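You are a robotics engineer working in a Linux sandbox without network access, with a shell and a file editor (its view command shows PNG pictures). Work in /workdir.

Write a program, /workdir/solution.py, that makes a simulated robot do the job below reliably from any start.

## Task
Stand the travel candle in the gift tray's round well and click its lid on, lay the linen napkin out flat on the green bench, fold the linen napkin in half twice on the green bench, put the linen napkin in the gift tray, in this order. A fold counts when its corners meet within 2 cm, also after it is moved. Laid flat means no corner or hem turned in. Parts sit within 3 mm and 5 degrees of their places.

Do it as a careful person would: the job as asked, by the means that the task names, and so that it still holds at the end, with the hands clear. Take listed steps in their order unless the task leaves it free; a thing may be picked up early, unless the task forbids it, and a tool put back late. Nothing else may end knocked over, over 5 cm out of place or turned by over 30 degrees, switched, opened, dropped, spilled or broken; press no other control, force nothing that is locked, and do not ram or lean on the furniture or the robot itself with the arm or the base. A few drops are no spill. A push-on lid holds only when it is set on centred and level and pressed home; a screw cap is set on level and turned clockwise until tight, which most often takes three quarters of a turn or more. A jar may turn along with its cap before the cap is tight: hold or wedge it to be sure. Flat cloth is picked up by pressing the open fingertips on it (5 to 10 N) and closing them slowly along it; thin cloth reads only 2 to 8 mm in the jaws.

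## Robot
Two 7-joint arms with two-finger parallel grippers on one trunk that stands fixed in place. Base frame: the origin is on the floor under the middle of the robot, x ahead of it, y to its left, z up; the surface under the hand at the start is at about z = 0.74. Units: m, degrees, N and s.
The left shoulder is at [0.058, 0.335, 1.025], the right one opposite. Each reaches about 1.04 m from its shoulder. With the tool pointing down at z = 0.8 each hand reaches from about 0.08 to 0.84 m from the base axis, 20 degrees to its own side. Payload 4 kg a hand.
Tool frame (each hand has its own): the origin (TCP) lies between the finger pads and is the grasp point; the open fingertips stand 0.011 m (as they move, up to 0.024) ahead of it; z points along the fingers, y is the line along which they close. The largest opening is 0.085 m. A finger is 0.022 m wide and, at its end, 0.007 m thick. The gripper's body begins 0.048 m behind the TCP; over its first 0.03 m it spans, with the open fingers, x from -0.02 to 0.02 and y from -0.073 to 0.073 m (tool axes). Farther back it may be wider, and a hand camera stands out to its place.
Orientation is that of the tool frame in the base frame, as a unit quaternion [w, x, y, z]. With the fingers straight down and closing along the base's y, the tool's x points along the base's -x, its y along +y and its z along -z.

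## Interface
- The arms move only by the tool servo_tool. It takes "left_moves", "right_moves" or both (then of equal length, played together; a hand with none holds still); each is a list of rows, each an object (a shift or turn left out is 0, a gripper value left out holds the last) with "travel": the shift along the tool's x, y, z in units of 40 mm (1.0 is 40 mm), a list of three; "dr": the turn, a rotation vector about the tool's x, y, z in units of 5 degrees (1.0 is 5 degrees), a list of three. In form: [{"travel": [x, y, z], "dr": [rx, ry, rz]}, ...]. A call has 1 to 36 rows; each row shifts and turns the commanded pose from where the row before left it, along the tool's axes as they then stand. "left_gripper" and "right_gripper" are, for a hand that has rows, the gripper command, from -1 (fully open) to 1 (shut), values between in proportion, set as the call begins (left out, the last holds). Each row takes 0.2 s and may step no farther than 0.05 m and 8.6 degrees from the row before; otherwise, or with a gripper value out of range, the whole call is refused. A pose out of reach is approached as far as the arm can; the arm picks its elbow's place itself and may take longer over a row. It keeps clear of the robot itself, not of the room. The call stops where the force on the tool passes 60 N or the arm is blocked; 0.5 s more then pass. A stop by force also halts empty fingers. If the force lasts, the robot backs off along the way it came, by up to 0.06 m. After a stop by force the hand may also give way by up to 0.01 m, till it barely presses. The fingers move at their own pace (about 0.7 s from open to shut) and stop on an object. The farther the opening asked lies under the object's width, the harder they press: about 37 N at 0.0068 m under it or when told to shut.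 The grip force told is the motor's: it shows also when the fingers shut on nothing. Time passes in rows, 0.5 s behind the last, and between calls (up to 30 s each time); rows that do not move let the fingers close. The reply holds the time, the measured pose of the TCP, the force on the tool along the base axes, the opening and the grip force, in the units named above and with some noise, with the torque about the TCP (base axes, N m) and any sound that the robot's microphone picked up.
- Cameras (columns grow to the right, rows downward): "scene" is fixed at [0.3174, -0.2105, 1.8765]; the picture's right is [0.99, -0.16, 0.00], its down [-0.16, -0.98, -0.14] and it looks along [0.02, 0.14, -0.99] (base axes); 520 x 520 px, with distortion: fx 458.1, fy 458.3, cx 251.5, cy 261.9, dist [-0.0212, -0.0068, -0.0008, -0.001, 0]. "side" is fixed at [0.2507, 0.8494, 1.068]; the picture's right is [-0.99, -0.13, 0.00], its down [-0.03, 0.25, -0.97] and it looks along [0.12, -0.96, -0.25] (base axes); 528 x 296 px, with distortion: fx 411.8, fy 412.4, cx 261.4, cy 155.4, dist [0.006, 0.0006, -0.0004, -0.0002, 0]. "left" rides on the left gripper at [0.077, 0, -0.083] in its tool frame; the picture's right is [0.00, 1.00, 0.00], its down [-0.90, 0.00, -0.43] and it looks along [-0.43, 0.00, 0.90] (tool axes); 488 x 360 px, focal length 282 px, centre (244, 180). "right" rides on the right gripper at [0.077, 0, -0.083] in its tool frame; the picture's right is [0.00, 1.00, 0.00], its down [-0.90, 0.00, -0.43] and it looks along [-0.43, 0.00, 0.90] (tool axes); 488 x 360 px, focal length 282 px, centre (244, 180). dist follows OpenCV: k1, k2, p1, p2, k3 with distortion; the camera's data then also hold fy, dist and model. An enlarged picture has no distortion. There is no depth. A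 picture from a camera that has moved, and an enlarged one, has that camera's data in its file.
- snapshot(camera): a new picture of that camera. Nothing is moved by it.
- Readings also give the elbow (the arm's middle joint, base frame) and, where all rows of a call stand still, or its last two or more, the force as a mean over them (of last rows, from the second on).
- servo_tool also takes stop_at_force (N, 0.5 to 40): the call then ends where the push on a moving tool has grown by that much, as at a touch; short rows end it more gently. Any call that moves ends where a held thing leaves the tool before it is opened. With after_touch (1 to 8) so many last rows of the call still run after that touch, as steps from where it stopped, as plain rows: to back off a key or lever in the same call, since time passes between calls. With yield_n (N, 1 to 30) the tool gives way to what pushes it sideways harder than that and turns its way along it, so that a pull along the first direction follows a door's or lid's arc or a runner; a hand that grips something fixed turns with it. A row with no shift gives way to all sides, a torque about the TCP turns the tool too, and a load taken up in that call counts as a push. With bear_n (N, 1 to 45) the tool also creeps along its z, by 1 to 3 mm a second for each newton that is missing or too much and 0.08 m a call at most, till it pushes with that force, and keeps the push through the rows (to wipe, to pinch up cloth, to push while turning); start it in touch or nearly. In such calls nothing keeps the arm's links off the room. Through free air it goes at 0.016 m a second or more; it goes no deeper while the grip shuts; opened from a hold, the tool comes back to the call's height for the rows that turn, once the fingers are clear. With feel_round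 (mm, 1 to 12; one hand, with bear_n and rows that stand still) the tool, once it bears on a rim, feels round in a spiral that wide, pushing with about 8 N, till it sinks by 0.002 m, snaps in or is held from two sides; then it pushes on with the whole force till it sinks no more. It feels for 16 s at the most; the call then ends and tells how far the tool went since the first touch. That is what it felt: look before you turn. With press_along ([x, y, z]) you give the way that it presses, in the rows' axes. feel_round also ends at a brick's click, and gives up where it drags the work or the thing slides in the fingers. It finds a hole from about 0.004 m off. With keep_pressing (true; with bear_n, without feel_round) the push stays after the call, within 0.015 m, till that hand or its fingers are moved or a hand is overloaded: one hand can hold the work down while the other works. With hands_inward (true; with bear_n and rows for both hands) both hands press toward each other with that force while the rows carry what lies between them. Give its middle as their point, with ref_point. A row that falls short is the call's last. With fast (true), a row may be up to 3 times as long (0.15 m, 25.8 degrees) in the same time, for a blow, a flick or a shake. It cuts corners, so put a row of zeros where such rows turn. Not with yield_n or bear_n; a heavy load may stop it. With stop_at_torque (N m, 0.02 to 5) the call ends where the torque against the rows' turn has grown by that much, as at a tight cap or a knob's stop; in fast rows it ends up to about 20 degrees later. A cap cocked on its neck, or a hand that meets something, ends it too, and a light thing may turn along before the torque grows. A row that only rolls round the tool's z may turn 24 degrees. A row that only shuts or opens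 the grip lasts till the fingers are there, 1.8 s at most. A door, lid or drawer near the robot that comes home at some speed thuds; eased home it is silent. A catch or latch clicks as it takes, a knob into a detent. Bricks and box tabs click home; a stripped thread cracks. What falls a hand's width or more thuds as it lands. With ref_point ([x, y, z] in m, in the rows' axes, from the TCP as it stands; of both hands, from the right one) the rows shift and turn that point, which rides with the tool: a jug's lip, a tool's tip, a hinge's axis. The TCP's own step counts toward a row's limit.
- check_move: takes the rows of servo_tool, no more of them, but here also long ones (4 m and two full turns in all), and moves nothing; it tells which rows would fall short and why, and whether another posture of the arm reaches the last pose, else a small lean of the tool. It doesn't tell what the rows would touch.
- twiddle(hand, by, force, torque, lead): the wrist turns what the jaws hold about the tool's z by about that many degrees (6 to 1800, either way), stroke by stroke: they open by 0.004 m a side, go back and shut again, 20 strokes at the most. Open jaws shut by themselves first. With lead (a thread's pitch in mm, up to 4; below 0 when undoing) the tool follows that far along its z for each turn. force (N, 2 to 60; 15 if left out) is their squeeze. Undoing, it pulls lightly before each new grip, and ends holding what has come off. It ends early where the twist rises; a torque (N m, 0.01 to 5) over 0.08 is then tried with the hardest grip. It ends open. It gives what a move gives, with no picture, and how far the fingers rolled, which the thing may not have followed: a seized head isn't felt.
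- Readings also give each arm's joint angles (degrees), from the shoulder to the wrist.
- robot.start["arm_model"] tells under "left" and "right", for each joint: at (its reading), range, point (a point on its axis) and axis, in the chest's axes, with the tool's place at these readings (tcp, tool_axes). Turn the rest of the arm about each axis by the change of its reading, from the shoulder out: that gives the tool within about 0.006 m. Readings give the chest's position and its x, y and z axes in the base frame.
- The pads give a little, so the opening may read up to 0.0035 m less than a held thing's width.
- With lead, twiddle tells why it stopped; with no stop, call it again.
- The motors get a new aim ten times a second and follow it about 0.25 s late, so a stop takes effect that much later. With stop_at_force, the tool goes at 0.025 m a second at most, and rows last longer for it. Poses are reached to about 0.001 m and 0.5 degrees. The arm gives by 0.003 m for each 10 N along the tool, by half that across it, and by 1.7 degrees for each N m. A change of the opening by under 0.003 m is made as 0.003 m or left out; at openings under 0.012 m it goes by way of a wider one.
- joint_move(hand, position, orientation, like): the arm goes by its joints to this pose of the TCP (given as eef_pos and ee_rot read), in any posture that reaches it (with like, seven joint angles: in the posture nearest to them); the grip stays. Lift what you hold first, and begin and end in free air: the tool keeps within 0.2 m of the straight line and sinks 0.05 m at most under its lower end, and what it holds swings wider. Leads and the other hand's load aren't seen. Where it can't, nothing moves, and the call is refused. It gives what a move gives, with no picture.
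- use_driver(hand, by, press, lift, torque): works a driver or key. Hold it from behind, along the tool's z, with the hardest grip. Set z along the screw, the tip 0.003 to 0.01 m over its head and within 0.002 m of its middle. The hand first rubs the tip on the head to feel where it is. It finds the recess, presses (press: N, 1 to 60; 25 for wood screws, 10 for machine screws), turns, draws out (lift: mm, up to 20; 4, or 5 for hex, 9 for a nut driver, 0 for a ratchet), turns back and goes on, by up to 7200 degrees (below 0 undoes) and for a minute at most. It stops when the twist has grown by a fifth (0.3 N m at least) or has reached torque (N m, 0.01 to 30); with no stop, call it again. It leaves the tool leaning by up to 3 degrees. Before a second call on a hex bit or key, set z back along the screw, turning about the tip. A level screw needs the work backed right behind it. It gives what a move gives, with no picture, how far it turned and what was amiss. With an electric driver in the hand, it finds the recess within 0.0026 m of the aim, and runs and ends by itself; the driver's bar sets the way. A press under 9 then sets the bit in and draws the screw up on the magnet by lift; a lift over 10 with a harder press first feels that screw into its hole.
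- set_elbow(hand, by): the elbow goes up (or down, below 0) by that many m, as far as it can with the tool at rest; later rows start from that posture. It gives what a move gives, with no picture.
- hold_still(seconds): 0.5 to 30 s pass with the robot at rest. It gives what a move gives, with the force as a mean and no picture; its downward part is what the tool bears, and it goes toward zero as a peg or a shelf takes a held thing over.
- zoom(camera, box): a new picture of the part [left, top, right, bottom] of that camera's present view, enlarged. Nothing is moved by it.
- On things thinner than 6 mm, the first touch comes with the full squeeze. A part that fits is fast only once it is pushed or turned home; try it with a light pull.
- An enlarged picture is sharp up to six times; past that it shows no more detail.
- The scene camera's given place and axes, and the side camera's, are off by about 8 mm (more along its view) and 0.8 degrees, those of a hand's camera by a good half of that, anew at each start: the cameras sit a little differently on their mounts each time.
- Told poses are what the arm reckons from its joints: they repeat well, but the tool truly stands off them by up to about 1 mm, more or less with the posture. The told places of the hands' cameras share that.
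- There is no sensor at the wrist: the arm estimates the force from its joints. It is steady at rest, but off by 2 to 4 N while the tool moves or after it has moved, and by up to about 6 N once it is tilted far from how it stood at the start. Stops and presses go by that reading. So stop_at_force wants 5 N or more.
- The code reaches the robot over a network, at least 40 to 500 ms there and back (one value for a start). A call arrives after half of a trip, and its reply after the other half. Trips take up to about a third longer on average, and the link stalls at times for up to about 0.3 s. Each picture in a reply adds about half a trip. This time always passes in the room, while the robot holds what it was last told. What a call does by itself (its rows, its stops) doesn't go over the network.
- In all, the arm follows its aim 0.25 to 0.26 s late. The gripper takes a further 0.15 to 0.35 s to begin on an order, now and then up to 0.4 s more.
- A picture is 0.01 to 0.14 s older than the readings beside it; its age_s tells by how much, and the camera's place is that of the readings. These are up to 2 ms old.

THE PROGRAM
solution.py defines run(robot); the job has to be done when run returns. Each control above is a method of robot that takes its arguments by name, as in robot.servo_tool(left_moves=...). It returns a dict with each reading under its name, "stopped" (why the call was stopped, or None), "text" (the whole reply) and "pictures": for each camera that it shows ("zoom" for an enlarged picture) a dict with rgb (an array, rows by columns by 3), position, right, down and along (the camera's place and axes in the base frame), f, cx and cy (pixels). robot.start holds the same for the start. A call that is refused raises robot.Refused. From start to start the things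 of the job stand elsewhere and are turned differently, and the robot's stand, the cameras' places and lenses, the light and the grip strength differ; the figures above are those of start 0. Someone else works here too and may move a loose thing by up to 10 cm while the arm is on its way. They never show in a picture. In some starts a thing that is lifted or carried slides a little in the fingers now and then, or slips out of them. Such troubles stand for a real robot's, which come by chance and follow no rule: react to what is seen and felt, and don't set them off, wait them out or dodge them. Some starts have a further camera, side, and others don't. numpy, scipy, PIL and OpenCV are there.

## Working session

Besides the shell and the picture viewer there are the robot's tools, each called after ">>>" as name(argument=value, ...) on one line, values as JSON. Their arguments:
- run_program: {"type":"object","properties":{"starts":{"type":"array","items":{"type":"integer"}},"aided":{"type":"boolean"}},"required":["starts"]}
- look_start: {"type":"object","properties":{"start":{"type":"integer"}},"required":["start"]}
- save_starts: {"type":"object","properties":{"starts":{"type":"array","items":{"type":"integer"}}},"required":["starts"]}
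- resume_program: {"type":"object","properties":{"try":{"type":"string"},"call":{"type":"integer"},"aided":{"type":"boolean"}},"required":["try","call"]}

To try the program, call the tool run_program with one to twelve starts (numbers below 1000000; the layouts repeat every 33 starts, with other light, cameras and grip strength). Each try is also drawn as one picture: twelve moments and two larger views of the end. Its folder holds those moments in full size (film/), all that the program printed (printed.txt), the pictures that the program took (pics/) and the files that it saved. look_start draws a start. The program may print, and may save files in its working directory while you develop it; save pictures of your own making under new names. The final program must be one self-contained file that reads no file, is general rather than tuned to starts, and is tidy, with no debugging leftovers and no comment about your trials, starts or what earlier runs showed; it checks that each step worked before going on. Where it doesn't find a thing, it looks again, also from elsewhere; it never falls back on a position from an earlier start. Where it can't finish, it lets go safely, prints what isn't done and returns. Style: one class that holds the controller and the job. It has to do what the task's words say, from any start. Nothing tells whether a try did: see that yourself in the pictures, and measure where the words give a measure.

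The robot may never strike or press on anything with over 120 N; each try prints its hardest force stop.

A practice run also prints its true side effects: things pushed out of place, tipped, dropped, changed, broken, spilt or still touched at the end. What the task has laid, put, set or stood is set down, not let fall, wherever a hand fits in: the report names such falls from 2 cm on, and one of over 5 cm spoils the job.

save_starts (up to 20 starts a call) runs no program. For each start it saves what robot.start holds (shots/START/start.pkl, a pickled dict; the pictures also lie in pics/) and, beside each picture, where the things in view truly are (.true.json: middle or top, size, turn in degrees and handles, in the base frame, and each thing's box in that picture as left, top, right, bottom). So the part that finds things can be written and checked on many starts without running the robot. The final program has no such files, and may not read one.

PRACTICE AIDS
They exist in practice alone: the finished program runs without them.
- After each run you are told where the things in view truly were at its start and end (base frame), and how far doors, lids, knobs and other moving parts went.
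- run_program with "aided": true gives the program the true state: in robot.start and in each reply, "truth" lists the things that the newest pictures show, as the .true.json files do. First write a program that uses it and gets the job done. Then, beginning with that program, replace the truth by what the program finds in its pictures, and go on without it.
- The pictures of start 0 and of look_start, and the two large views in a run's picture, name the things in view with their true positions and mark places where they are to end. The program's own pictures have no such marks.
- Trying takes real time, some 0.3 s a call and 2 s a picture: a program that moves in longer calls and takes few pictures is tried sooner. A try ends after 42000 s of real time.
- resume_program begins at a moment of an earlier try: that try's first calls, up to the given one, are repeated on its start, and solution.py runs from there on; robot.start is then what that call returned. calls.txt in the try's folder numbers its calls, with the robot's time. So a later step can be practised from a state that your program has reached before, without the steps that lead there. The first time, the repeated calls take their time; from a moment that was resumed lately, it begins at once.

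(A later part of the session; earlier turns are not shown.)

```bash
cd /workdir; cat src/e_job.py
```

```text
    # ------------------------------------------------------------------- handling the cloth

    def tips(self, hand):
        """The middle of the fingertips, with its height counted from the bench."""
        p = self.at(hand)
        return p[:3] + axes(p)[:, 2] * tip_ahead(self.width(hand)) - [0, 0, BENCH]

    def has_cloth(self, hand):
        return 0.0005 < self.width(hand) < 0.02

    def park(self, hand):
        self.go({hand: pose((0.36, SIDE[hand] * 0.42), 1.0, SIDE[hand] * 200)})

    def off_tray(self, points):
        """How far points of the bench lie from the tray."""
        local = (points[..., :2] - self.tray) @ np.array([self.tray_axis, turned(self.tray_axis, 90)]).T
        return (np.abs(local) - TRAY_SIZE / 2).max(-1)

    def compartment(self):
        return self.tray + COMPARTMENT_OFFSET * self.tray_axis

    def workplace(self):
        """The middle of the place for the spread napkin: beside the tray, where both hands reach."""
        return np.array([max(self.front + 0.205, 0.525), max(self.tray[1] + TRAY_SIZE[1] / 2 + 0.225, 0.0)])

    def see_napkin(self):
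        """The napkin on the bench, seen from two sides."""
        def find(views, middle, span, cell):
            points = grid_around(middle, span, cell, BENCH + 0.002)
            return find_napkin(views, points, self.off_tray(points) > 0.012)

        for _ in range(5):
            middle = self.napkin
            both = {h: reaching(h, middle + [0, SIDE[h] * 0.13], 1.06, SIDE[h] * 265) for h in HANDS}
            if length(middle - SHOULDER['right'][:2]) < 0.78 and middle[1] < 0.22 and self.try_go(both, WIDEST):
                views = [self.look(hand) for hand in HANDS]
            else:
                views = []
                self.park('right')
                for aside in (0.1, -0.1):
                    self.go({'left': reaching('left', middle + [-0.03, aside], 1.07, 180, lean=(10, 0))}, WIDEST)
                    views.append(self.look('left'))
            found = find(views, middle, 0.4, 0.0015) or self.survey(lambda view: find([view], view['at'], 0.6, CELL))
            if found is None:
                break
            self.napkin = frame(found['outline']).mean(0)
            if length(self.napkin - middle) < (0.15 if found['whole'] else 0.03):
                return found
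        raise RuntimeError('the napkin is not found')

    def gather(self, grips):
        """Comes down to each hand's pose and closes the fingers along the cloth; tells whether every hand has it."""
        self.move({hand: shifted(p, z=0.006) for hand, p in grips.items()}, 0.02)
        self.move(grips, 0.006)
        self.hold(grips, 6, bear_n=8)
        self.hold(grips, 2, bear_n=8, width=0.005)
        self.squeeze(grips)
        return all(self.has_cloth(hand) for hand in grips)

    def pinch(self, grips, opening=PINCH):
        """Pinches up the cloth from each hand's pose, and tells whether every hand has it; else lets it go."""
        if self.try_go({hand: shifted(p, z=0.04) for hand, p in grips.items()}, opening) and self.gather(grips):
            return True
        self.release(grips, opening)
        return False

    def squeeze(self, hands):
        """Shuts the fingers on the cloth; those that stop with a light grip take it anew."""
        self.hold(hands, width=0)
        weak = [hand for hand in hands if self.now[hand + '_grasp_force'] < 7]
        if weak:
            self.hold(weak, width=max(map(self.width, weak)) + 0.003)
            self.hold(weak, width=0)

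    def release(self, hands, opening=PINCH):
        self.hold(hands, width=opening)
        self.move({hand: lifted(hand, self.at(hand)) for hand in hands})

    def stroke(self, shifts, **options):
        """Shifts the hands over the bench while their fingertips press on it."""
        self.move({hand: shifted(self.at(hand), xy) for hand, xy in shifts.items()}, 0.006, rows=4, bear_n=6, **options)

    def stance(self, hands):
        """How the cloth is held: x, y and height of the middle between the hands, the heading of the line from
        the right hand to the left (a single hand's yaw), and half their distance."""
        first, last = self.tips(hands[0]), self.tips(hands[-1])
        angle = 90 + wrap(heading(first - last) - 90) if len(hands) > 1 else self.at(hands[0])[3]
        return np.array([*(first + last) / 2, angle, length((first - last)[:2]) / 2])

    def sweep(self, hands, stances, step=0.03, **options):
        """Takes the hands that hold the cloth through the stances, and tells whether they all still have it."""
        stances = [self.stance(hands), *map(np.array, stances)]
        steps = np.vstack([np.linspace(a, b, 7)[1:] for a, b in zip(stances, stances[1:])])
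        start, paths = {hand: SIDE[hand] * self.at(hand)[3] for hand in hands}, {hand: [] for hand in hands}
        for x, y, z, angle, half in steps:
            yaws = {hand: SIDE[hand] * np.clip(yaw + SIDE[hand] * (angle - stances[0][3]), min(yaw, 50), max(yaw, 290))
                    for hand, yaw in start.items()}
            lean, way = [np.interp(x, [0.12, 0.31], [-35, 0]), 0], toward(angle)
            poses = kept_apart(lambda splay: {
                h: touching(h, [x, y] + SIDE[h] * half * way, yaws[h], z, lean - SIDE[h] * splay * way) for h in hands},
                np.interp(half, [0.08, 0.11], [10, 0]) * (len(hands) - 1))
            for hand in hands:
                paths[hand].append(poses[hand])
        self.move(paths, step, **options)
        return all(self.has_cloth(hand) for hand in hands)

    # ------------------------------------------------------------------ spreading the napkin

    def pinches(self, hand, outline, point, angle, opening):
        """The ways to pinch near a point of the outline, as (cost, pose); angle is the yaw that suits best."""
        ways = []
        for turn in np.arange(0, 180, 22.5):
            spot, off = pinch_spot(outline, point, toward(angle + turn + 90), opening)
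            for yaw in angle + turn + np.arange(-540, 361, 180):
                p = pinching(hand, spot, yaw, opening)
                later = SIDE[hand] * (yaw + 90 - angle)
                if 30 < SIDE[hand] * yaw < 295 and length(p[4:]) < 45 and self.off_tray(spot) > opening / 2 + 0.02:
                    ways.append((off + 0.025 * abs(math.sin(math.radians(turn))) + length(p[4:]) / 2500
                                 + max(abs(later - 170) - 120, 0) / 2000, p))
        return ways

    def choose_grips(self, napkin, opening, shunned, sideways):
        """Where to pinch next: away from the shunned points and, if sideways, rather at a side of the last lay.

        Gives the hands' poses; the way along x that lays the napkin down without turning it over, or 0 for a
        heap; and whether both hands take the edge that trailed last.
        """
        outline = napkin['outline']
        trailing = (outline[:, 0] * self.laid).max() - outline[:, 0] * self.laid
        opened, spread = area(outline) > OPENED, area(outline) > 0.05
        weights = (0, 5) if opened else (-4, 5) if sideways else (2, 5)
        pairs = [(score - 0.5 * sum(length(v['at'] - m) < 0.06 for v in (a, b) for m in shunned), a, b)
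                 for score, a, b in ranked_pairs(napkin, trailing, weights)]
        pairs = sorted(pairs, key=lambda pair: -pair[0])[:10]
        best, choice = pairs[0][0] - 2.2 if pairs else 0, None
        for score, a, b in pairs:
            for ends, way in (((a, b), -1), ((b, a), 1)):
                angle = 90 + wrap(heading(ends[0]['at'] - ends[1]['at']) - 90)
                merit = score - (abs(angle - 90) / 170) ** 2 + way * (0.4 if opened else 0.2 * spread)
                if abs(angle - 90) > 105 or merit - 0.7 < best:
                    continue
                ways = [[(cost, p, arm_balls(h, p)) for cost, p in self.pinches(h, outline, v['at'], angle, opening)]
                        for h, v in zip(HANDS, ends)]
                for (cost, p, balls), (other_cost, q, others) in itertools.product(*ways):
                    worth = merit - 10 * (cost + other_cost)
                    if worth > best and length((p - q)[:2]) > 0.145 and gap(balls, others) > 0.012:
                        best, choice = worth, ({'left': p, 'right': q}, way * spread,
                                               trailing[[a['index'], b['index']]].min() > 0.12)
        if choice:
            return choice
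        single = [(cost - 0.05 * v['square'] + 0.05 * sum(length(v['at'] - m) < 0.06 for m in shunned), hand, p)
                  for v in vertices(outline) for hand in HANDS
                  for cost, p in self.pinches(hand, outline, v['at'], 90, opening)]
        if not single:
            raise RuntimeError('the napkin lies out of reach')
        _, hand, p = min(single, key=lambda way: way[0])
        return {hand: p}, 0, False

    def over_edge(self, hanging, end):
        """The way (x, height) that lowers cloth of this length beyond the bench's front edge and draws it onto
        the bench from there, so that no hem can turn under."""
        edge = self.front - BENCH_RIM
        back = min(0.06, edge - 0.15)
        return [(edge - back, hanging + 0.03), (edge - back / 2, 0.65 * hanging), (edge + 0.37 * hanging, 0.47 * hanging),
                (min(edge + hanging + 0.04, end - 0.025), 0.03)]

    def trail_out(self, hands, way):
        """Lifts the pinched napkin, stretches it between the hands and lays it down by drawing it along x.

        Gives half the distance between the hands, or None where a hand loses the cloth.
        """
        (x, y), now = self.workplace(), self.stance(hands)
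        angle, half = 90 if len(hands) > 1 else now[3], max(now[4] - 0.006, 0)
        near, rise = max(x - 0.26, 0.28), 0.16 if self.off_tray(now) > 0 else 0.38
        if not self.sweep(hands, [(*now[:2], rise, now[3], half), (x + 0.04 if way < 0 else near, y, 0.38, angle, half)], 0.04):
            return None
        if len(hands) > 1:
            now = self.stance(hands)
            if not self.sweep(hands, [(*now[:4], 0.24)], 0.002 if now[4] > 0.12 else 0.003, stop_at_force=5):
                return None
            half = self.stance(hands)[4] - 0.003
        y += max(half - 0.165, 0)
        neat = way and half < 0.175
        way, height = way if neat else 1, 0.325 if neat and half > WHOLE_HEM else 0.41
        end = x + (0.14 * way + 0.02 if neat else 0.2 if len(hands) > 1 else 0.25)
        start = end + 0.39 if way < 0 else near
        path = [(start, height), (start + 0.12 * way, min(height - 0.04, 0.33)), (end - 0.02 * way, 0.033), (end + 0.01 * way, 0.025)]
        if neat and way > 0:
            path = self.over_edge(max(height - 0.03, 0.33), end) + path[-1:]
        path = [(at, y, z, angle, half) for at, z in path]
        if not (self.sweep(hands, path[:1], 0.035) and self.sweep(hands, path[1:])):
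            return None
        self.sweep(hands, [(end, y, 0.002 if neat else 0.012, angle, half)], 0.006)
        if neat:
            self.hold(hands, 4, bear_n=6)
            self.stroke(dict.fromkeys(hands, (0.012 * way, 0)), width=PINCH)
            self.stroke({hand: (0.018 * way, SIDE[hand] * 0.004) for hand in hands})
        self.held = [self.tips(hand)[:2] - [0.02 * way, 0] for hand in hands]
        self.release(hands)
        self.napkin, self.laid = np.array([x + 0.02 + 0.02 * way, y]), way
        return half

    def lay_anew(self, hands, way):
        """Lays the pinched napkin out, with one hand if the other loses it; gives half the hands' distance."""
        hands = list(hands)
        while hands:
            half = self.trail_out(hands, way if len(hands) > 1 else 0)
            if half is not None:
                return half
            for hand in [h for h in hands if not self.has_cloth(h)]:
                hands.remove(hand)
                self.release([hand])
                self.park(hand)
        self.laid = 0
        return 0

    def draw(self, outline, side):
        """Draws the napkin a little toward one side of its frame, which rolls out what is tucked under behind."""
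        box = frame(outline)
        middle, ends = box.mean(0), np.roll(box, -side, 0)[:2]
        way = unit(ends.mean(0) - middle)
        places = ({'left': ends[0], 'right': ends[1]}, {'right': ends.mean(0)},
                  {'left': ends[1], 'right': ends[0]}, {'left': ends.mean(0)})[side]
        room = (outline[:, 0].min() - self.front, self.off_tray(outline).min(), 0.082, 0.1)[side] - 0.022
        shift, poses = np.clip(room, 0.012, 0.078) * way, {}
        for hand, place in places.items():
            spot = pinch_spot(outline, place + 0.033 * unit(middle - place), toward(0), 0.008)[0]
            poses[hand] = shifted(touching(hand, spot + shift * (side == 2), SIDE[hand] * 265, 0.004), -shift * (side == 2))
        self.go({hand: shifted(p, z=0.03) for hand, p in poses.items()}, 0.04 * (side % 2))
        self.move(poses, 0.009)
        self.hold(poses, 6, bear_n=6)
        self.stroke({hand: shift + [0, SIDE[hand] * 0.004] for hand in poses})
        self.move({hand: lifted(hand, self.at(hand)) for hand in poses})
        self.napkin = middle + shift

    def iron(self, outline):
        """Strokes outward just over the places where the square is not full, which turns back what stands up."""
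        middle = frame(outline).mean(0)
        for rim, edge in sorted(flaws(outline), key=lambda flaw: flaw[0][1]):
            hand = HANDS[int(rim[1] < min(middle[1], 0.15))]
            other, out = HANDS[hand == 'left'], unit(rim - edge)
            start, end = 2 * edge - rim - 0.018 * out, rim - 0.011 * out
            if self.off_tray(end) < 0.02:
                continue
            if SIDE[other] * (self.at(other)[1] - middle[1]) < 0.28:
                self.move({other: [lifted(other, self.at(other)),
                                   reaching(other, (0.45, middle[1] + SIDE[other] * 0.3), 1.0, self.at(other)[3])]})
            path = [touching(hand, xy, SIDE[hand] * 265, z) for xy, z in ((start, 0.035), (start, 0.005), (end, 0.005))]
            self.move({hand: [pose(self.at(hand), max(self.at(hand)[2], path[0][2]), path[0][3], self.at(hand)[4:]), path[0]]}, width=0)
            self.move({hand: path[1:]}, 0.009)
            self.hold([hand], 4, bear_n=5)
            self.move({hand: shifted(self.at(hand), z=0.04)})

    def touch_up(self, outline, touches):
        """Draws or irons a napkin that lies nearly flat, if that isn't among the touches yet; tells whether it did."""
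        lacks = np.roll(cKDTree(outline).query(square_rim(outline))[0].mean(1), 2) + [0, 0, 0, 0.001]
        lacks[[side for side in touches if side != 'iron']] = 0
        if not touches or lacks.max() > 0.007:
            touches.append(int(lacks.argmax()) if touches else 2 if self.laid < 0 else 0)
            self.draw(outline, touches[-1])
        elif 'iron' not in touches and 0 < len(flaws(outline)) < 6:
            touches.append('iron')
            self.iron(outline)
        else:
            return False
        return True

    def spread_napkin(self, napkin):
        """Works the napkin open till it lies as a full square, and gives its outline then."""
        missed, touches, before, sideways = [], [], 0, False
        while self.now['time_s'] < PATIENCE:
            outline = napkin['outline']
            if is_folded(outline, 0) and hollow(outline) < (0.008, 0.0105, HOLLOW[0])[min(len(touches), 2)]:
                return outline
            short, long = sides(frame(outline))
            nearly = short > 0.275 and long > 0.325 and area(outline) > 0.93 * short * long
            if not (nearly and self.touch_up(outline, touches)):
                opening, touches = PINCH + 0.008 * min(len(missed), 2), []
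                stalled = self.held if not nearly and abs(area(outline) - before) < 0.004 else []
                grips, way, trailed = self.choose_grips(napkin, opening, missed + 2 * stalled, sideways)
                for hand in set(HANDS) - set(grips):
                    self.park(hand)
                if self.pinch(grips, opening):
                    half = self.lay_anew(grips, way)
                    missed, before, sideways = [], area(outline), way and trailed and half < WHOLE_HEM
                else:
                    missed += [p[:2] for p in grips.values()]
            napkin = self.see_napkin()
        raise RuntimeError('the napkin does not come to lie flat')

    # --------------------------------------------------------------- folding and packing it

    def yaw_for(self, hand, angle):
        """The yaw, angle or its opposite, that has the camera outward or ahead."""
        return min(angle + np.arange(-540, 541, 180), key=lambda yaw: abs(SIDE[hand] * yaw - 210))

    def fold(self, way, y, angle):
        """Lifts the pinched middle line till both halves hang free, and lays them down along the way (x, height)."""
        now = self.stance(HANDS)
        half, (end, height) = now[4] - 0.002, way[-1]
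        lift = [(*now[:2], 0.1, now[3], half), (now[0] - 0.04, now[1], HANGING + 0.034, now[3], half)]
        path = [(x, y, z, angle, half) for x, z in way]
        if self.sweep(HANDS, lift, 0.025) and self.sweep(HANDS, path[:1], 0.025) and self.sweep(HANDS, path[1:], 0.018):
            self.sweep(HANDS, [(end + 0.03 + height / 2, *path[-1][1:])], 0.007, width=0.035)
            self.move({hand: lifted(hand, self.at(hand)) for hand in HANDS})
            self.napkin, self.laid = np.array([end - HANGING + NAPKIN_SIDE / 4, y]), 0
        else:
            self.lay_anew(HANDS, 0)

    def fold_once(self, outline):
        """Takes the middles of the left and the right hem, and folds."""
        box = frame(outline)
        ends = [box[[0, 3]].mean(0), box[[1, 2]].mean(0)]
        across, last = heading(ends[0] - ends[1]), max(self.front + 0.03, 0.42) + HANGING
        if self.pinch({hand: pinching(hand, end - SIDE[hand] * 0.012 * toward(across), self.yaw_for(hand, across), PINCH)
                       for hand, end in zip(HANDS, ends)}):
            self.fold(self.over_edge(HANGING + 0.009, last) + [(last, 0.004)], max(self.workplace()[1], 0.02), 90)

    def take_ridge(self, crease, hem):
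        """The left hand pinches the crease and lifts it, which raises a ridge in both layers, and the right hand
        shuts round that ridge at the hems; tells whether the left one got hold."""
        out, span, yaw = unit(crease - hem), length(crease - hem) - 0.013, heading(crease - hem) - 180
        left = pinching('left', crease - 0.013 * out, yaw + 360, PINCH, -12 * out)
        raised = shifted(left, (math.sqrt(span ** 2 - RIDGE * (RIDGE + PINCH)) - span) * out, RIDGE)
        right = kept_apart(lambda lean: {'left': shifted(raised, -0.004 * out),
                                         'right': touching('right', hem + 0.014 * out, yaw, 0.009, lean * out)}, 19)['right']
        if not (self.try_go({'left': shifted(left, z=0.04), 'right': shifted(right, -0.012 * out, 0.035)}, PINCH)
                and self.gather({'left': left})):
            return False
        self.move({'left': raised}, 0.015)
        self.hold(['right'], width=0.066)
        self.move({'right': right}, 0.012)
        for width in (0.04, 0.022, 0.008):
            self.hold(['right'], width=width)
        self.squeeze(['right'])
        self.move({'left': shifted(left, z=0.05), 'right': touching('right', self.tips('right')[:2], yaw, 0.052, 12 * out)}, 0.015)
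        return True

    def fold_again(self, outline):
        """Takes the middle line of both layers, and folds; a flat slope at the end keeps the lowest layer taut."""
        edge = self.front - BENCH_RIM
        beyond = max(edge - 0.06, 0.15)
        if not self.take_ridge(*middle_line(outline)):
            self.release(HANDS)
        elif TWO_LAYERS < self.width('right') < BUNCHED:
            self.fold([(beyond, HANGING + 0.039), (beyond + 0.008, 0.085), (edge + 0.04, 0.06), (edge + 0.13, 0.035),
                       (edge + 0.195, 0.016)], self.workplace()[1] - 0.035, 80)
        else:
            self.lay_anew(HANDS, 0)

    def scoop(self, edge, out, yaw):
        """One finger holds the folded napkin down while the other pushes its crease up against it."""
        opening = BITE + 0.009
        p = pinching('right', edge + (opening / 2 - BITE) * out, yaw, opening, -3.5 * out)
        self.go({'right': shifted(p, z=0.04)}, opening)
        self.move({'right': shifted(p, z=0.012)}, 0.02)
        self.move({'right': shifted(p, z=0.002)}, 0.005)
        self.hold(['right'], 7, bear_n=8)
        start = self.at('right')
        for width in [*np.arange(opening - 0.008, 0.014, -0.007), 0.005]:
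            xy = start[:2] - (opening - max(width, 0.008)) / 2 * out
            self.move({'right': shifted(self.at('right'), xy - self.at('right')[:2])}, rows=2, bear_n=8, width=width)
        self.squeeze(['right'])
        return self.width('right') > TWO_LAYERS

    def unscoop(self, out):
        """Sets the scooped crease down and lets it go, with the inner finger staying where it is."""
        self.hold(['right'], 5, bear_n=5)
        for width in np.linspace(self.width('right'), 0.024, 3)[1:]:
            shift = (width - self.width('right')) / 2 * out
            self.move({'right': shifted(self.at('right'), shift)}, rows=2, bear_n=5, width=width)
        self.move({'right': lifted('right', self.at('right'))})

    def unfold(self, outline, corner, floor=BENCH):
        """Pinches the folded napkin at the corner where the hems meet and lays it out anew; tells whether it did."""
        box = frame(outline)
        out = unit(box[corner] - box.mean(0))
        spot = pinch_spot(outline, box[corner] - 0.04 * out, out, PINCH)[0]
        grip = pinching('right', spot, self.yaw_for('right', heading(out) + 90), PINCH)
        self.park('left')
        if not self.pinch({'right': shifted(grip, z=floor - BENCH + 0.002)}):
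            return False
        self.lay_anew(['right'], 0)
        return True

    def look_into_tray(self):
        self.go({'right': reaching('right', self.compartment() - [0.03, 0], 1.0, -180, lean=(10, 0))}, WIDEST)
        return self.look('right')

    def see_in_tray(self, empty):
        """The outline of the napkin in the tray, given a view of the empty tray; or None."""
        points = grid_around(self.compartment(), 0.16, 0.001, TRAY_FLOOR + 0.005)
        return find_newcomer(empty, self.look_into_tray(), points)

    def within_tray(self, outline):
        """The outline as far as it lies between the compartment's walls."""
        ways = np.array([self.tray_axis, turned(self.tray_axis, 90)])
        local = (outline - self.compartment()) @ ways.T
        return self.compartment() + np.clip(local, -COMPARTMENT_SIDE / 2, COMPARTMENT_SIDE / 2) @ ways

    def is_packed(self, outline):
        return is_folded(outline, 2) and np.abs(outline - self.within_tray(outline)).max() < 0.005

    def draw_into_tray(self, outline):
        """Draws the folded napkin by its crease over the rim into the tray; tells whether the hand got hold of it."""
        middle, way = self.compartment(), turned(self.tray_axis, 90)
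        way, box = -np.sign(way[1]) * way, frame(outline)
        out = turned(unit(box[3] - box[2]), -90)
        edge = outline[np.linalg.norm(outline - box[2:].mean(0), axis=1).argmin()]
        turn, yaw, ahead = wrap(heading(way) - heading(out)), heading(out) - 90, NAPKIN_SIDE / 4 - BITE + 0.004
        if not self.scoop(edge, out, yaw):
            self.unscoop(out)
            return False
        centre, gate, path = box.mean(0), middle - 0.19 * way, []
        bend = centre + out * cross(gate - centre, way) / cross(out, way)
        for t in np.linspace(0.1, 1, 10):
            on_curve, swung = (1 - t) ** 2 * centre + 2 * t * (1 - t) * bend + t ** 2 * gate, turn * min(1.3 * t, 1)
            path.append((*(on_curve + (ahead + 0.01) * turned(out, swung)), min(0.02 + 0.1 * t, 0.055), yaw + swung, 0))
        inward = [(*(middle + s * way), z, yaw + turn, 0)
                  for s, z in ((-0.06, 0.055), (0, 0.028), (ahead - 0.01, 0.014), (ahead, 0.013))]
        if self.sweep(['right'], path, 0.015) and self.sweep(['right'], inward, 0.015):
            self.unscoop(way)
        else:
            self.release(['right'])
        self.napkin = (centre + self.tips('right')[:2]) / 2
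        return True

    def put_in_tray(self, outline):
        """Puts the folded napkin in the tray and tells whether it lies neatly there; if not, takes it out again."""
        self.park('left')
        self.locate_tray()
        empty = self.look_into_tray()
        outline = self.see_in_tray(empty) if self.draw_into_tray(outline) else None
        if outline is not None and self.is_packed(outline):
            return True
        while outline is not None and self.now['time_s'] < PATIENCE:
            outline = None if self.unfold(self.within_tray(outline), 0, TRAY_FLOOR) else self.see_in_tray(empty)
        return False

    def pack_napkin(self):
        """Spreads the napkin, folds it twice and puts it in the tray; whatever comes out untidy is done anew."""
        self.napkin = self.workplace() + [0.1, 0.3]
        napkin = self.see_napkin()
        while self.now['time_s'] < PATIENCE:
            self.fold_once(self.spread_napkin(napkin))
            napkin = self.see_napkin()
            for _ in range(3):
                if is_folded(napkin['outline'], 1):
                    self.fold_again(napkin['outline'])
                    napkin = self.see_napkin()
            if is_folded(napkin['outline'], 2):
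                if self.put_in_tray(napkin['outline']):
                    return
                napkin = self.see_napkin()
            if not self.laid and sides(frame(napkin['outline']))[1] < 0.26:
                self.unfold(napkin['outline'], 1)
                napkin = self.see_napkin()
        raise RuntimeError('the napkin does not come to lie neatly folded in the tray')

    # ------------------------------------------------------------------------- the whole job

    def stand_back(self):
        """Sets down whatever a hand still holds, and lifts the open hands clear."""
        for hand in HANDS:
            if self.width(hand) > 0.0005 and self.now[hand + '_grasp_force'] > 5:
                here = self.at(hand)
                self.move({hand: shifted(here, z=BENCH + 0.025 - here[2])}, 0.005, stop_at_force=6)
            self.let_go(hand)

    def run(self):
        steps = [('stand the candle in the well', self.stand_candle), ('click its lid on', self.close_candle),
                 ('lay the napkin flat, fold it twice and put it in the tray', self.pack_napkin)]
        for k, (_, step) in enumerate(steps):
            try:
                step()
            except (RuntimeError, self.robot.Refused) as trouble:
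                print(f'Stopped: {trouble}. Not done: {"; ".join(name for name, _ in steps[k:])}.')
                self.stand_back()
                return
        print('The candle stands closed in the well, and the napkin lies folded in the tray.')
```

```bash
cd /workdir; cat src/x_log.py src/dev.py src/x_run.py; cat sum.sh; cat an31.py
```

```text
import time
PATIENCE = 2400
T0 = __T0__


def minutes():
    return (time.time() - T0) / 60


EXCESS, HOLLOW = (0.009, 0.009, 0.018), (0.013, 0.021, 0.028)


class Logged(GiftPacker):
    def report(self, tag, outline, *more):
        t = self.robot.thing('linen napkin')
        c = np.array(t['own_corners']) if t else np.zeros((4, 3))
        g = [length(c[i] - c[j]) for i, j in itertools.combinations(range(4), 2)]
        note(tag, np.round(sides(frame(outline)) * 1e3).astype(int), 'h%.0f' % (hollow(outline) * 1e3), 'a%.3f' % area(outline),
             t and t['lies_open'], t and 'top%.0f' % (t['top_z'] * 1e3 - 740),
             np.array([v * 1e3 for v in g if v < 0.15 and t and t['lies_open'] < 0.56]).round().astype(int), *more)

    def see_napkin(self):
        global PATIENCE
        note('MINUTES', minutes())
        if minutes() > 85:
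            PATIENCE = 0
        found = super().see_napkin()
        note('SEE')
        self.report('STATE', found['outline'])
        return found

    def squeeze(self, hands):
        super().squeeze(hands)
        note('W', *('%.1f/%.0f' % (self.width(h) * 1e3, self.now[h + '_grasp_force']) for h in hands))

    second, count = False, None

    def mark(self, tag):
        self.look('right')
        note('MARK', tag)

    def fold_once(self, outline):
        self.second = False
        super().fold_once(outline)

    def fold(self, way, y, angle):
        note('W lifted', *('%.1f' % (self.width(h) * 1e3) for h in HANDS))
        if not self.second:
            return super().fold(way, y, angle)
        self.count = int(self.now['time_s'] * 10) if self.count is None else self.count + 1
        if self.count % 2:
            way = way + [(way[-1][0] + 0.02, 0.008)]
        self.mark('lifted')
        now = self.stance(HANDS)
        half, (end, height) = now[4] - 0.002, way[-1]
        lift = [(*now[:2], 0.1, now[3], half), (now[0] - 0.04, now[1], HANGING + 0.034, now[3], half)]
        path = [(x, y, z, angle, half) for x, z in way]
        ok = self.sweep(HANDS, lift, 0.025) and self.sweep(HANDS, path[:1], 0.025)
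        self.mark('hanging')
        ok = ok and self.sweep(HANDS, path[1:4], 0.018)
        self.mark('z35')
        for p in path[4:]:
            ok = ok and self.sweep(HANDS, [p], 0.018)
            self.mark('z%.0f' % (p[2] * 1e3))
        if ok:
            self.sweep(HANDS, [(end + 0.03 + height / 2, *path[-1][1:])], 0.007, width=0.035)
            self.move({hand: lifted(hand, self.at(hand)) for hand in HANDS})
            self.napkin, self.laid = np.array([end - HANGING + NAPKIN_SIDE / 4, y]), 0
        else:
            self.lay_anew(HANDS, 0)

    def put_in_tray(self, outline):
        self.park('left')
        box = frame(outline)
        out = turned(unit(box[3] - box[2]), -90)
        edge = outline[np.linalg.norm(outline - box[2:].mean(0), axis=1).argmin()]
        yaw = heading(out) - 90
        if Logged.scoop(self, edge, out, yaw):
            at = self.tips('right')[:2]
            self.sweep(['right'], [(*(at + s * out), z, yaw, 0) for s, z in ((-0.012, 0.055),)], 0.012)
            self.mark('raised')
            self.sweep(['right'], [(*(at + s * out), z, yaw, 0) for s, z in ((0.005, 0.028), (0.025, 0.014), (0.03, 0.013))], 0.012)
        self.unscoop(out)
        self.napkin = self.napkin + 0.03 * out
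        outline = self.see_napkin()['outline']
        note('SQUARED')
        return is_folded(outline, 2) and super().put_in_tray(outline)

    def pinch(self, grips, opening=PINCH):
        got = super().pinch(grips, opening)
        if not got:
            note('EMPTY')
        return got

    def choose_grips(self, *a):
        c = super().choose_grips(*a)
        d = c[0]['left'] - c[0]['right'] if len(c[0]) > 1 else (0, 1)
        note('CHOICE', 0, 0, '(%d,%s,%.0f)' % (c[1], 'FT'[bool(c[2])], heading(d)))
        return c

    def trail_out(self, *a):
        half = super().trail_out(*a)
        note('LOST') if half is None else note('half', half)
        return half

    def draw(self, outline, side):
        note('DRAW', side)
        super().draw(outline, side)

    def iron(self, outline):
        note('IRON', 'x', len(flaws(outline)))
        super().iron(outline)

    def spread_napkin(self, napkin):
        outline = super().spread_napkin(napkin)
        note('FLAT ')
        return outline

    def fold_again(self, outline):
        note('FOLD2')
        self.second = True
        super().fold_again(outline)

    def scoop(self, *a):
        got = super().scoop(*a)
        self.mark('scooped')
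        note('W scoop', got)
        return got

    def unscoop(self, out):
        self.mark('drawn')
        super().unscoop(out)

    def unfold(self, *a):
        note('FIX unfold')
        return super().unfold(*a)

    def is_packed(self, outline):
        good = super().is_packed(outline)
        self.report('TRAY', outline, good, np.abs(outline - self.within_tray(outline)).max(), self.now['time_s'])
        view = self.look('right')
        uv = project(view, np.column_stack([frame(outline), np.full(4, 0.75)]))
        lo, hi = np.clip(uv.min(0) - 8, 0, None), np.minimum(uv.max(0) + 8, (488, 360))
        with contextlib.suppress(self.robot.Refused):
            self.robot.zoom(camera='right', box=[int(v) for v in (*lo, *hi)])
        return good and (minutes() > 66 or self.now['time_s'] > 1900)

    def pack_napkin(self):
        self.robot.parts = False
        note('mount', self.mount, 'front', self.front)
        note('lid at 0 well', self.well)
        note('VARIANT', self.front, 'tray', self.tray, self.tray_axis)
        super().pack_napkin()


def run(robot):
    Logged(robot).run()


# ---------------------------------------------------------------- development wrapper
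import pickle as _pickle, time as _time, traceback as _tb, builtins as _bi


class _Logged:
    def __init__(self, robot):
        self._r, self.start, self.Refused, self.n = robot, robot.start, robot.Refused, 0
        self.log = open('log.txt', 'w', buffering=1)
        self.dump = open('calls.pkl', 'wb')
        self.truth = robot.start.get('truth')
        self._save('start', {}, robot.start)

    def _save(self, name, kw, r):
        r = dict(r)
        r['pictures'] = {c: dict(p, rgb=cv2.imencode('.png', p['rgb'])[1]) for c, p in r.get('pictures', {}).items()}
        _pickle.dump((name, kw, r), self.dump); self.dump.flush()

    def __getattr__(self, name):
        def call(**kw):
            t = _time.time()
            r = getattr(self._r, name)(**kw)
            self.n += 1
            self._save(name, kw, r)
            if r.get('truth') and r.get('pictures'): self.truth = r['truth']
            args = {k: (len(v) if k.endswith('moves') else np.round(v, 3).tolist() if not isinstance(v, (str, bool)) else v) for k, v in kw.items()}
            s = f'#{self.n} {name} {args} real {_time.time() - t:.0f}'
            if 'time_s' in r:
                s += f" t={r['time_s']}"
                for h in ('left', 'right'):
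                    if h + '_moves' in kw or kw.get('hand') == h:
                        s += f" | {h[0]} {r[h + '_eef_pos']} F{r[h + '_wrist_force']} w{r[h + '_width']} g{r[h + '_grasp_force']}"
                extra = [l for l in r['text'].split('\n') if not l.startswith(('time_s', 'left_', 'right_', 'chest', 'left joints', 'right joints'))]
                if extra: s += ' || ' + ' / '.join(extra)
            elif name == 'check_move':
                s += ' ' + r['text']
            elif r.get('truth'):
                for o in r['truth']:
                    if o['name'] == 'linen napkin': s += f" nap {o['own_corners']} open {o['lies_open']} top {o['top_z']}"
                    elif o['name'].startswith('travel') and getattr(self, 'parts', True): s += f" {o['name'][-3:]} {o['centre']} tilt {o['tilt']}"
            self.log.write(s + '\n')
            return r
        return call

    def thing(self, name):
        for o in self.truth or []:
            if o['name'] == name: return o


_LOG = []


def note(*a):
    s = ' '.join(str(np.round(x, 4).tolist()) if isinstance(x, (np.ndarray, np.floating, float)) else str(x) for x in a)
    if _LOG: _LOG[0].write('    ' + s + '\n')
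    else: _bi.print('    ' + s)


_run = run


def run(robot):
    r = _Logged(robot)
    _LOG[:] = [r.log]
    try:
        _run(r)
    except Exception:
        note(_tb.format_exc())
        print(_tb.format_exc()[-400:])


def run(robot):
    GiftPacker(robot).run()
#!/bin/bash
for f in runs/$1_*; do echo "== $f $(grep -o 'VARIANT [0-9.]*' $f/log.txt)"; awk '/^#/{n=$1} / t=[0-9]/{match($0,/ t=[0-9]+/); t=substr($0,RSTART+3,RLENGTH-3)} /^    (STATE|TRAY)/{s=$0; sub(/^ +/,"",s); sub(/STATE /,"",s); sub(/ a0\.[0-9]+/,"",s); last=s; if(show||/TRAY/){printf "%s{%s} ",n,s}; show=0} /^    FLAT/{printf "\n  FLAT@%s ",t; show=1} /^    W lifted/{printf "W%s/%s ",$3,$4} /^    FOLD2/{printf "F2 "; show=1} /^    FIX/{printf "unfold "} /^    (Trace|Runt)/{print} END{print "end",t}' $f/log.txt | sed 's/, /,/g'; done
import re,glob,ast,sys,numpy as np
for f in sorted(glob.glob(f'runs/{sys.argv[1]}*/log.txt')):
    c=None;P={};st=0;t=0
    def show(tag,extra=''):
        d=c[order]; mid=d.mean(0); g=max(np.linalg.norm(a-b) for a in d for b in d)*1e3
        if tag=='hanging': print(f[14:17],n,tag.ljust(8),'len',*('%4.0f'%v for v in (P['r'][2]-.024-d[:,2])*1e3),' y',*('%4.0f'%v for v in (d[:,1]-P['r'][1])*1e3),' x',*('%4.0f'%v for v in (d[:,0]-P['r'][0])*1e3)); return
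        print(f[14:17],n,tag.ljust(8),'gap %3.0f'%g,'x',*('%4.0f'%v for v in (d[:,0]-mid[0])*1e3),' y',*('%4.0f'%v for v in (d[:,1]-mid[1])*1e3),' z',*('%2.0f'%v for v in d[:,2]*1e3-741),extra)
    for l in open(f):
        m=re.search(r'nap (\[\[.*\]\]) open ([\d.]+)',l)
        if m: c=np.array(ast.literal_eval(m[1]))
        if l.startswith('#'):
            n=int(l.split()[0][1:]); m=re.search(r' t=(\d+)',l); t=m[1] if m else t
            for h,p in re.findall(r'\| ([lr]) (\[.*?\])',l): P[h]=np.array(ast.literal_eval(p))
        if l.startswith('    FLAT'):
            near, far = np.argsort(c[:, 0])[:2], np.argsort(c[:, 0])[2:]
            near, far = near[np.argsort(-c[near, 1])], far[np.argsort(-c[far, 1])]
            order=[near[0], far[0], far[1], near[1]]; st=0
        if l.startswith('    STATE'): last=l.strip()
        if l.startswith('    FOLD2'): print('\n'+f[14:17],n,'t',t,last); st=1
        if st and l.startswith('    W lifted'): print('   ',l.strip())
        if l.startswith('    MARK') and (len(sys.argv)<3 or l.split()[1] in sys.argv[2:]): show(l.split()[1]); st=1
        if st and l.startswith(('    STATE','    TRAY')): show(l.split()[0],' '.join(l.split()[1:7])); st=0
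```

```bash
cd /workdir; cat src/x_hover.py; cat h2.py; cat p1.py pk.py; ls runs | tail -30
```

```text
PATIENCE = 1500
import time
T0 = 1798829489


def minutes():
    return (time.time() - T0) / 60


REPEAT_UNTIL = 0
# name, rise, hover height (None: press), opening, inset
VARIANTS = [('A', 0.065, 0.004, 0.06, 0.014), ('C', 0.085, 0.009, 0.066, 0.014), ('D', 0.065, None, 0.028, 0.013),
            ('E', 0.065, 0.008, 0.06, 0.024)]


class Trial(Logged):
    count = None

    def corners(self):
        return np.array(self.robot.thing('linen napkin')['own_corners'])

    def see_napkin(self):
        global PATIENCE
        note('MINUTES', minutes())
        if minutes() > 68:
            PATIENCE = 0
        return super().see_napkin()

    def side_zoom(self, at):
        p = self.robot.start['pictures'].get('side')
        if p:
            d = np.array([p['right'], p['down'], p['along']]) @ (at - np.array(p['position']))
            u = d[:2] / d[2] * p['f'] + [p['cx'], p['cy']]
            lo, hi = np.clip(u - [75, 50], 0, None), np.minimum(u + [75, 50], p['rgb'].shape[1::-1])
            if (hi - lo).min() > 30:
                with contextlib.suppress(self.robot.Refused):
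                    self.robot.zoom(camera='side', box=[int(v) for v in (*lo, *hi)])

    def take_layers(self, crease, hem, name, rise, hover, opening, inset):
        out, span = unit(crease - hem), length(crease - hem) - 0.013
        slack = span - math.sqrt(span ** 2 - rise * (rise + PINCH))
        spot, yaw = hem + inset * out, heading(out) - 180
        left = pinching('left', crease - 0.013 * out, heading(out) + 180, PINCH, -12 * out)
        raised = shifted(left, -slack * out, rise)
        right = kept_apart(lambda lean: {
            'left': shifted(raised, -0.004 * out),
            'right': pinching('right', spot, yaw, opening, lean * out) if hover is None else touching('right', spot, yaw, hover, lean * out)},
            19)['right']
        if not self.try_go({'left': shifted(left, z=0.04), 'right': shifted(right, -0.012 * out, 0.035)}, PINCH):
            note('BLOCKED')
            return False
        if not self.gather({'left': left}):
            return False
        self.move({'left': raised}, 0.015)
        self.hold(['right'], width=opening)
        self.look('right')
        self.tent = self.corners()[self.order]
        self.side_zoom(np.append((crease + hem) / 2, 0.78))
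        if hover is None:
            self.gather({'right': right})
        else:
            self.move({'right': right}, 0.012)
            for width in (0.04, 0.022, 0.008):
                self.hold(['right'], width=width)
            self.squeeze(['right'])
        level = touching('right', self.tips('right')[:2], yaw, 0.052, 12 * out)
        self.move({'left': shifted(left, z=0.05), 'right': level}, 0.015)
        return True

    def smooth(self, middle, along):
        self.move({h: shifted(self.at(h), z=min(0.012 - self.tips(h)[2], 0) * self.has_cloth(h)) for h in HANDS}, 0.02)
        self.hold(HANDS, width=0.04)
        self.move({h: shifted(self.at(h), z=max(0.05 - self.tips(h)[2], 0)) for h in HANDS})
        poses = {h: touching(h, middle + SIDE[h] * 0.1 * along, self.at(h)[3], 0.004) for h in HANDS}
        self.move({h: [shifted(self.at(h), SIDE[h] * 0.1 * along), shifted(p, z=0.04)] for h, p in poses.items()})
        self.move(poses, 0.012)
        self.hold(HANDS, 4, bear_n=15)
        self.move({h: shifted(self.at(h), SIDE[h] * 0.04 * along) for h in HANDS}, 0.008, bear_n=15)
        self.move({hand: lifted(hand, self.at(hand)) for hand in HANDS})

    def sweep(self, hands, stances, step=0.03, **options):
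        if options.get('width') == 0.035 and self.second:
            self.look('right')
            note('BEFORE RELEASE')
        return super().sweep(hands, stances, step, **options)

    def trial(self, outline):
        """Tells whether the fold was made."""
        self.count = int(self.now['time_s'] * 10) if self.count is None else self.count + 1
        variant = VARIANTS[self.count % len(VARIANTS)]
        c0 = self.corners()[self.order]
        crease, hem = middle_line(outline)
        along = turned(unit(crease - hem), 90)
        note('FOLD2', *variant)
        if not self.take_layers(crease, hem, *variant):
            self.release(HANDS)
            return False
        self.look('right')
        c = self.corners()[self.order]
        tips = self.tips('right')
        before, after = np.abs((c0[:, :2] - hem) @ along), np.abs((c[:, :2] - tips[:2]) @ along)
        out = unit(self.tips('left')[:2] - tips[:2])
        note('RESULT', variant[0], 'k%d' % self.k, 'W %.1f %.1f' % tuple(self.width(h) * 1e3 for h in HANDS),
             '| before', *('%3.0f' % v for v in before * 1e3),
             '| tent', *('%3.0f' % abs(v) for v in (self.tent[:, :2] - hem) @ along * 1e3),
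             '| after', *('%3.0f' % v for v in after * 1e3),
             '| x', *('%3.0f' % v for v in (c[:, :2] - tips[:2]) @ out * 1e3))
        self.k += 1
        good = np.ptp(after) < 0.013 and after.max() < 0.142 and self.has_cloth('right')
        if good and (minutes() > 52 or self.now['time_s'] > 1150) or (minutes() > 66 or self.now['time_s'] > 1400) and self.width('right') > 0.0023:
            self.second = True
            self.fold(self.front + 0.05)
            return True
        self.smooth((crease + hem) / 2, along)
        return False

    def stand_candle(self):
        self.calibrate()
        self.locate_tray()

    def close_candle(self):
        pass

    def pack_napkin(self):
        self.robot.parts = False
        note('mount', self.mount, 'front', self.front)
        note('lid at 0 well', self.well)
        note('VARIANT', self.front, 'tray', self.tray, self.tray_axis)
        self.napkin = self.workplace() + [0.1, 0.3]
        napkin = self.see_napkin()
        while self.now['time_s'] < PATIENCE:
            outline = self.spread_napkin(napkin)
            c = self.corners()
            near, far = np.argsort(c[:, 0])[:2], np.argsort(c[:, 0])[2:]
            near, far = near[np.argsort(-c[near, 1])], far[np.argsort(-c[far, 1])]
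            self.order, self.k, self.second = [near[0], far[0], far[1], near[1]], 0, False
            self.fold_once(outline)
            napkin = self.see_napkin()
            while self.now['time_s'] < 1550 and minutes() < 76:
                off = sides(frame(napkin['outline'])) - NAPKIN_SIDE / np.array([2, 1])
                if not (off.min() > -0.016 and off.max() < 0.016 and hollow(napkin['outline']) < 0.03):
                    note('SPOILT')
                    break
                made = self.trial(napkin['outline'])
                napkin = self.see_napkin()
                if made:
                    if sides(frame(napkin['outline']))[1] < 0.21:
                        self.park('left')
                        empty = self.look_into_tray()
                        outline = self.see_in_tray(empty) if self.draw_into_tray(napkin['outline']) else None
                        if outline is not None:
                            self.is_packed(outline)
                    return


def run(robot):
    Trial(robot).run()
import sys; sys.path.insert(0,'/workdir')
from cv import *
from st import groups
from fake import G,Fake,load
J=G['GiftPacker']
def outl(run,i): return pickle.load(open(f'ds/{run}.pkl','rb'))[i]['napkin']
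def rect(c,a,b,t=0):
    pts=grid_around(c,.3,.0015,0); d=pts[...,:2]-c; o=trace((abs(d@toward(t))<a/2)&(abs(d@toward(t+90))<b/2),pts); return {'outline':o,'red':np.zeros(len(o),bool),'whole':True}
FRONT=float(sys.argv[1]); TY=float(sys.argv[2]); X=max(FRONT+.205,.525); Y=max(TY+.336,0); V=int(sys.argv[3])
def cal(s): s.front=FRONT; s.well=np.array([FRONT+.08,TY]); s.tray=s.well+[.111,0]; s.tray_axis=np.array([-1.,0])
J.stand_candle=cal
for n in ('locate_tray','close_candle'): setattr(J,n,lambda s:None)
J.see_napkin=lambda s:seq.pop(0); J.look=lambda s,h:True
G['project']=lambda v,p:np.ones((4,2))*50; Fake.zoom=lambda s,**k:s.r
G['find_newcomer']=lambda *a:rect((FRONT+.224,TY),.17,.17)['outline']
o=Fake.servo_tool
def st_(s,**k):
    r=o(s,**k)
    for h in HANDS: r[h+'_width']=max(r[h+'_width'],0.004); r[h+'_grasp_force']=20*(r[h+'_width']<0.005)
    ps={h:job_at(r,h) for h in HANDS}
    if V: print({a.replace('_moves','').replace('_gripper','G'):(len(b) if 'moves' in a else round(b,2)) for a,b in k.items()},*[np.round(ps[h],3) for h in HANDS if h+'_moves' in k],'gap %.3f'%gap(*[arm_balls(h,ps[h]) for h in HANDS]))
    r['time_s']+=float(sys.argv[4]); return r
Fake.thing=lambda s,n:None
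Fake.servo_tool=st_
def job_at(r,h):
    j=J.__new__(J); j.now=r; return j.at(h)
st=load('008_start2')[0][2]
F=lambda:[rect((X,Y),.336,.336),rect((FRONT+.122,max(Y,.02)),.172,.338,3),rect((FRONT+.14,Y-.035),.17,.17,3),rect((FRONT+.17,Y-.035),.17,.17,3)]
seq=F()+F() if V else [outl('008_start28',0),outl('012_start27',2),outl('013_start5',7),outl('013_start5',7),outl('013_start5',7)]+F()[:2]+[rect((FRONT+.122,max(Y,.02)),.17,.19,3)]+F()+F()
try: G['_run'](Fake(st))
except IndexError: print('end')
import sys
from cv import *
items=[]
for a in sys.argv[3:]:
    run,*ks=a.split(':'); C=load(run)
    for k in ks:
        k=int(k); im=pic(C,k)['rgb']; im=np.clip(im*(240/np.percentile(im,99.5)),0,255).astype(np.uint8)
        items.append((f"{run.split('start')[1]}#{k}",im))
sheet(items,int(sys.argv[1]),int(sys.argv[2]))
import sys
from cv import *
from st import groups
# pk.py cols w run:from:to  -- all hand snapshots between two call numbers
items=[]
for a in sys.argv[3:]:
    run,lo,hi=a.split(':')[:3]; C=load(run); G=groups(run,C); see={k for g in G for k in g}
    for k in range(int(lo),min(int(hi)+1,len(C))):
        if C[k][0]=='snapshot' and C[k][1]['camera'] in HANDS:
            if k in see:
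                g=[g for g in G if g[0]==k]
                if g: t,im=draw(run,C,g[0],marks=lambda *a:''); items.append((t,cv2.copyMakeBorder(cv2.resize(im,(360,360)),0,0,64,64,0)))
                continue
            h=C[k][1]['camera']; b=C[k][2]
            im=pic(C,k)['rgb']; im=np.clip(im*(230/np.percentile(im,99.5)),0,255).astype(np.uint8)
            items.append((f"{run.split('start')[1]}#{k} {h[0]}",im))
sheet(items,int(sys.argv[1]),int(sys.argv[2]))
023_start903
023_start908
023_start911
023_start912
023_start917
023_start919
024_start929
024_start930
024_start935
024_start938
024_start939
024_start940
024_start941
024_start946
024_start948
024_start951
024_start954
024_start956
025_start958
025_start960
025_start962
025_start964
025_start965
025_start967
025_start969
025_start970
025_start973
025_start983
025_start985
025_start988
```

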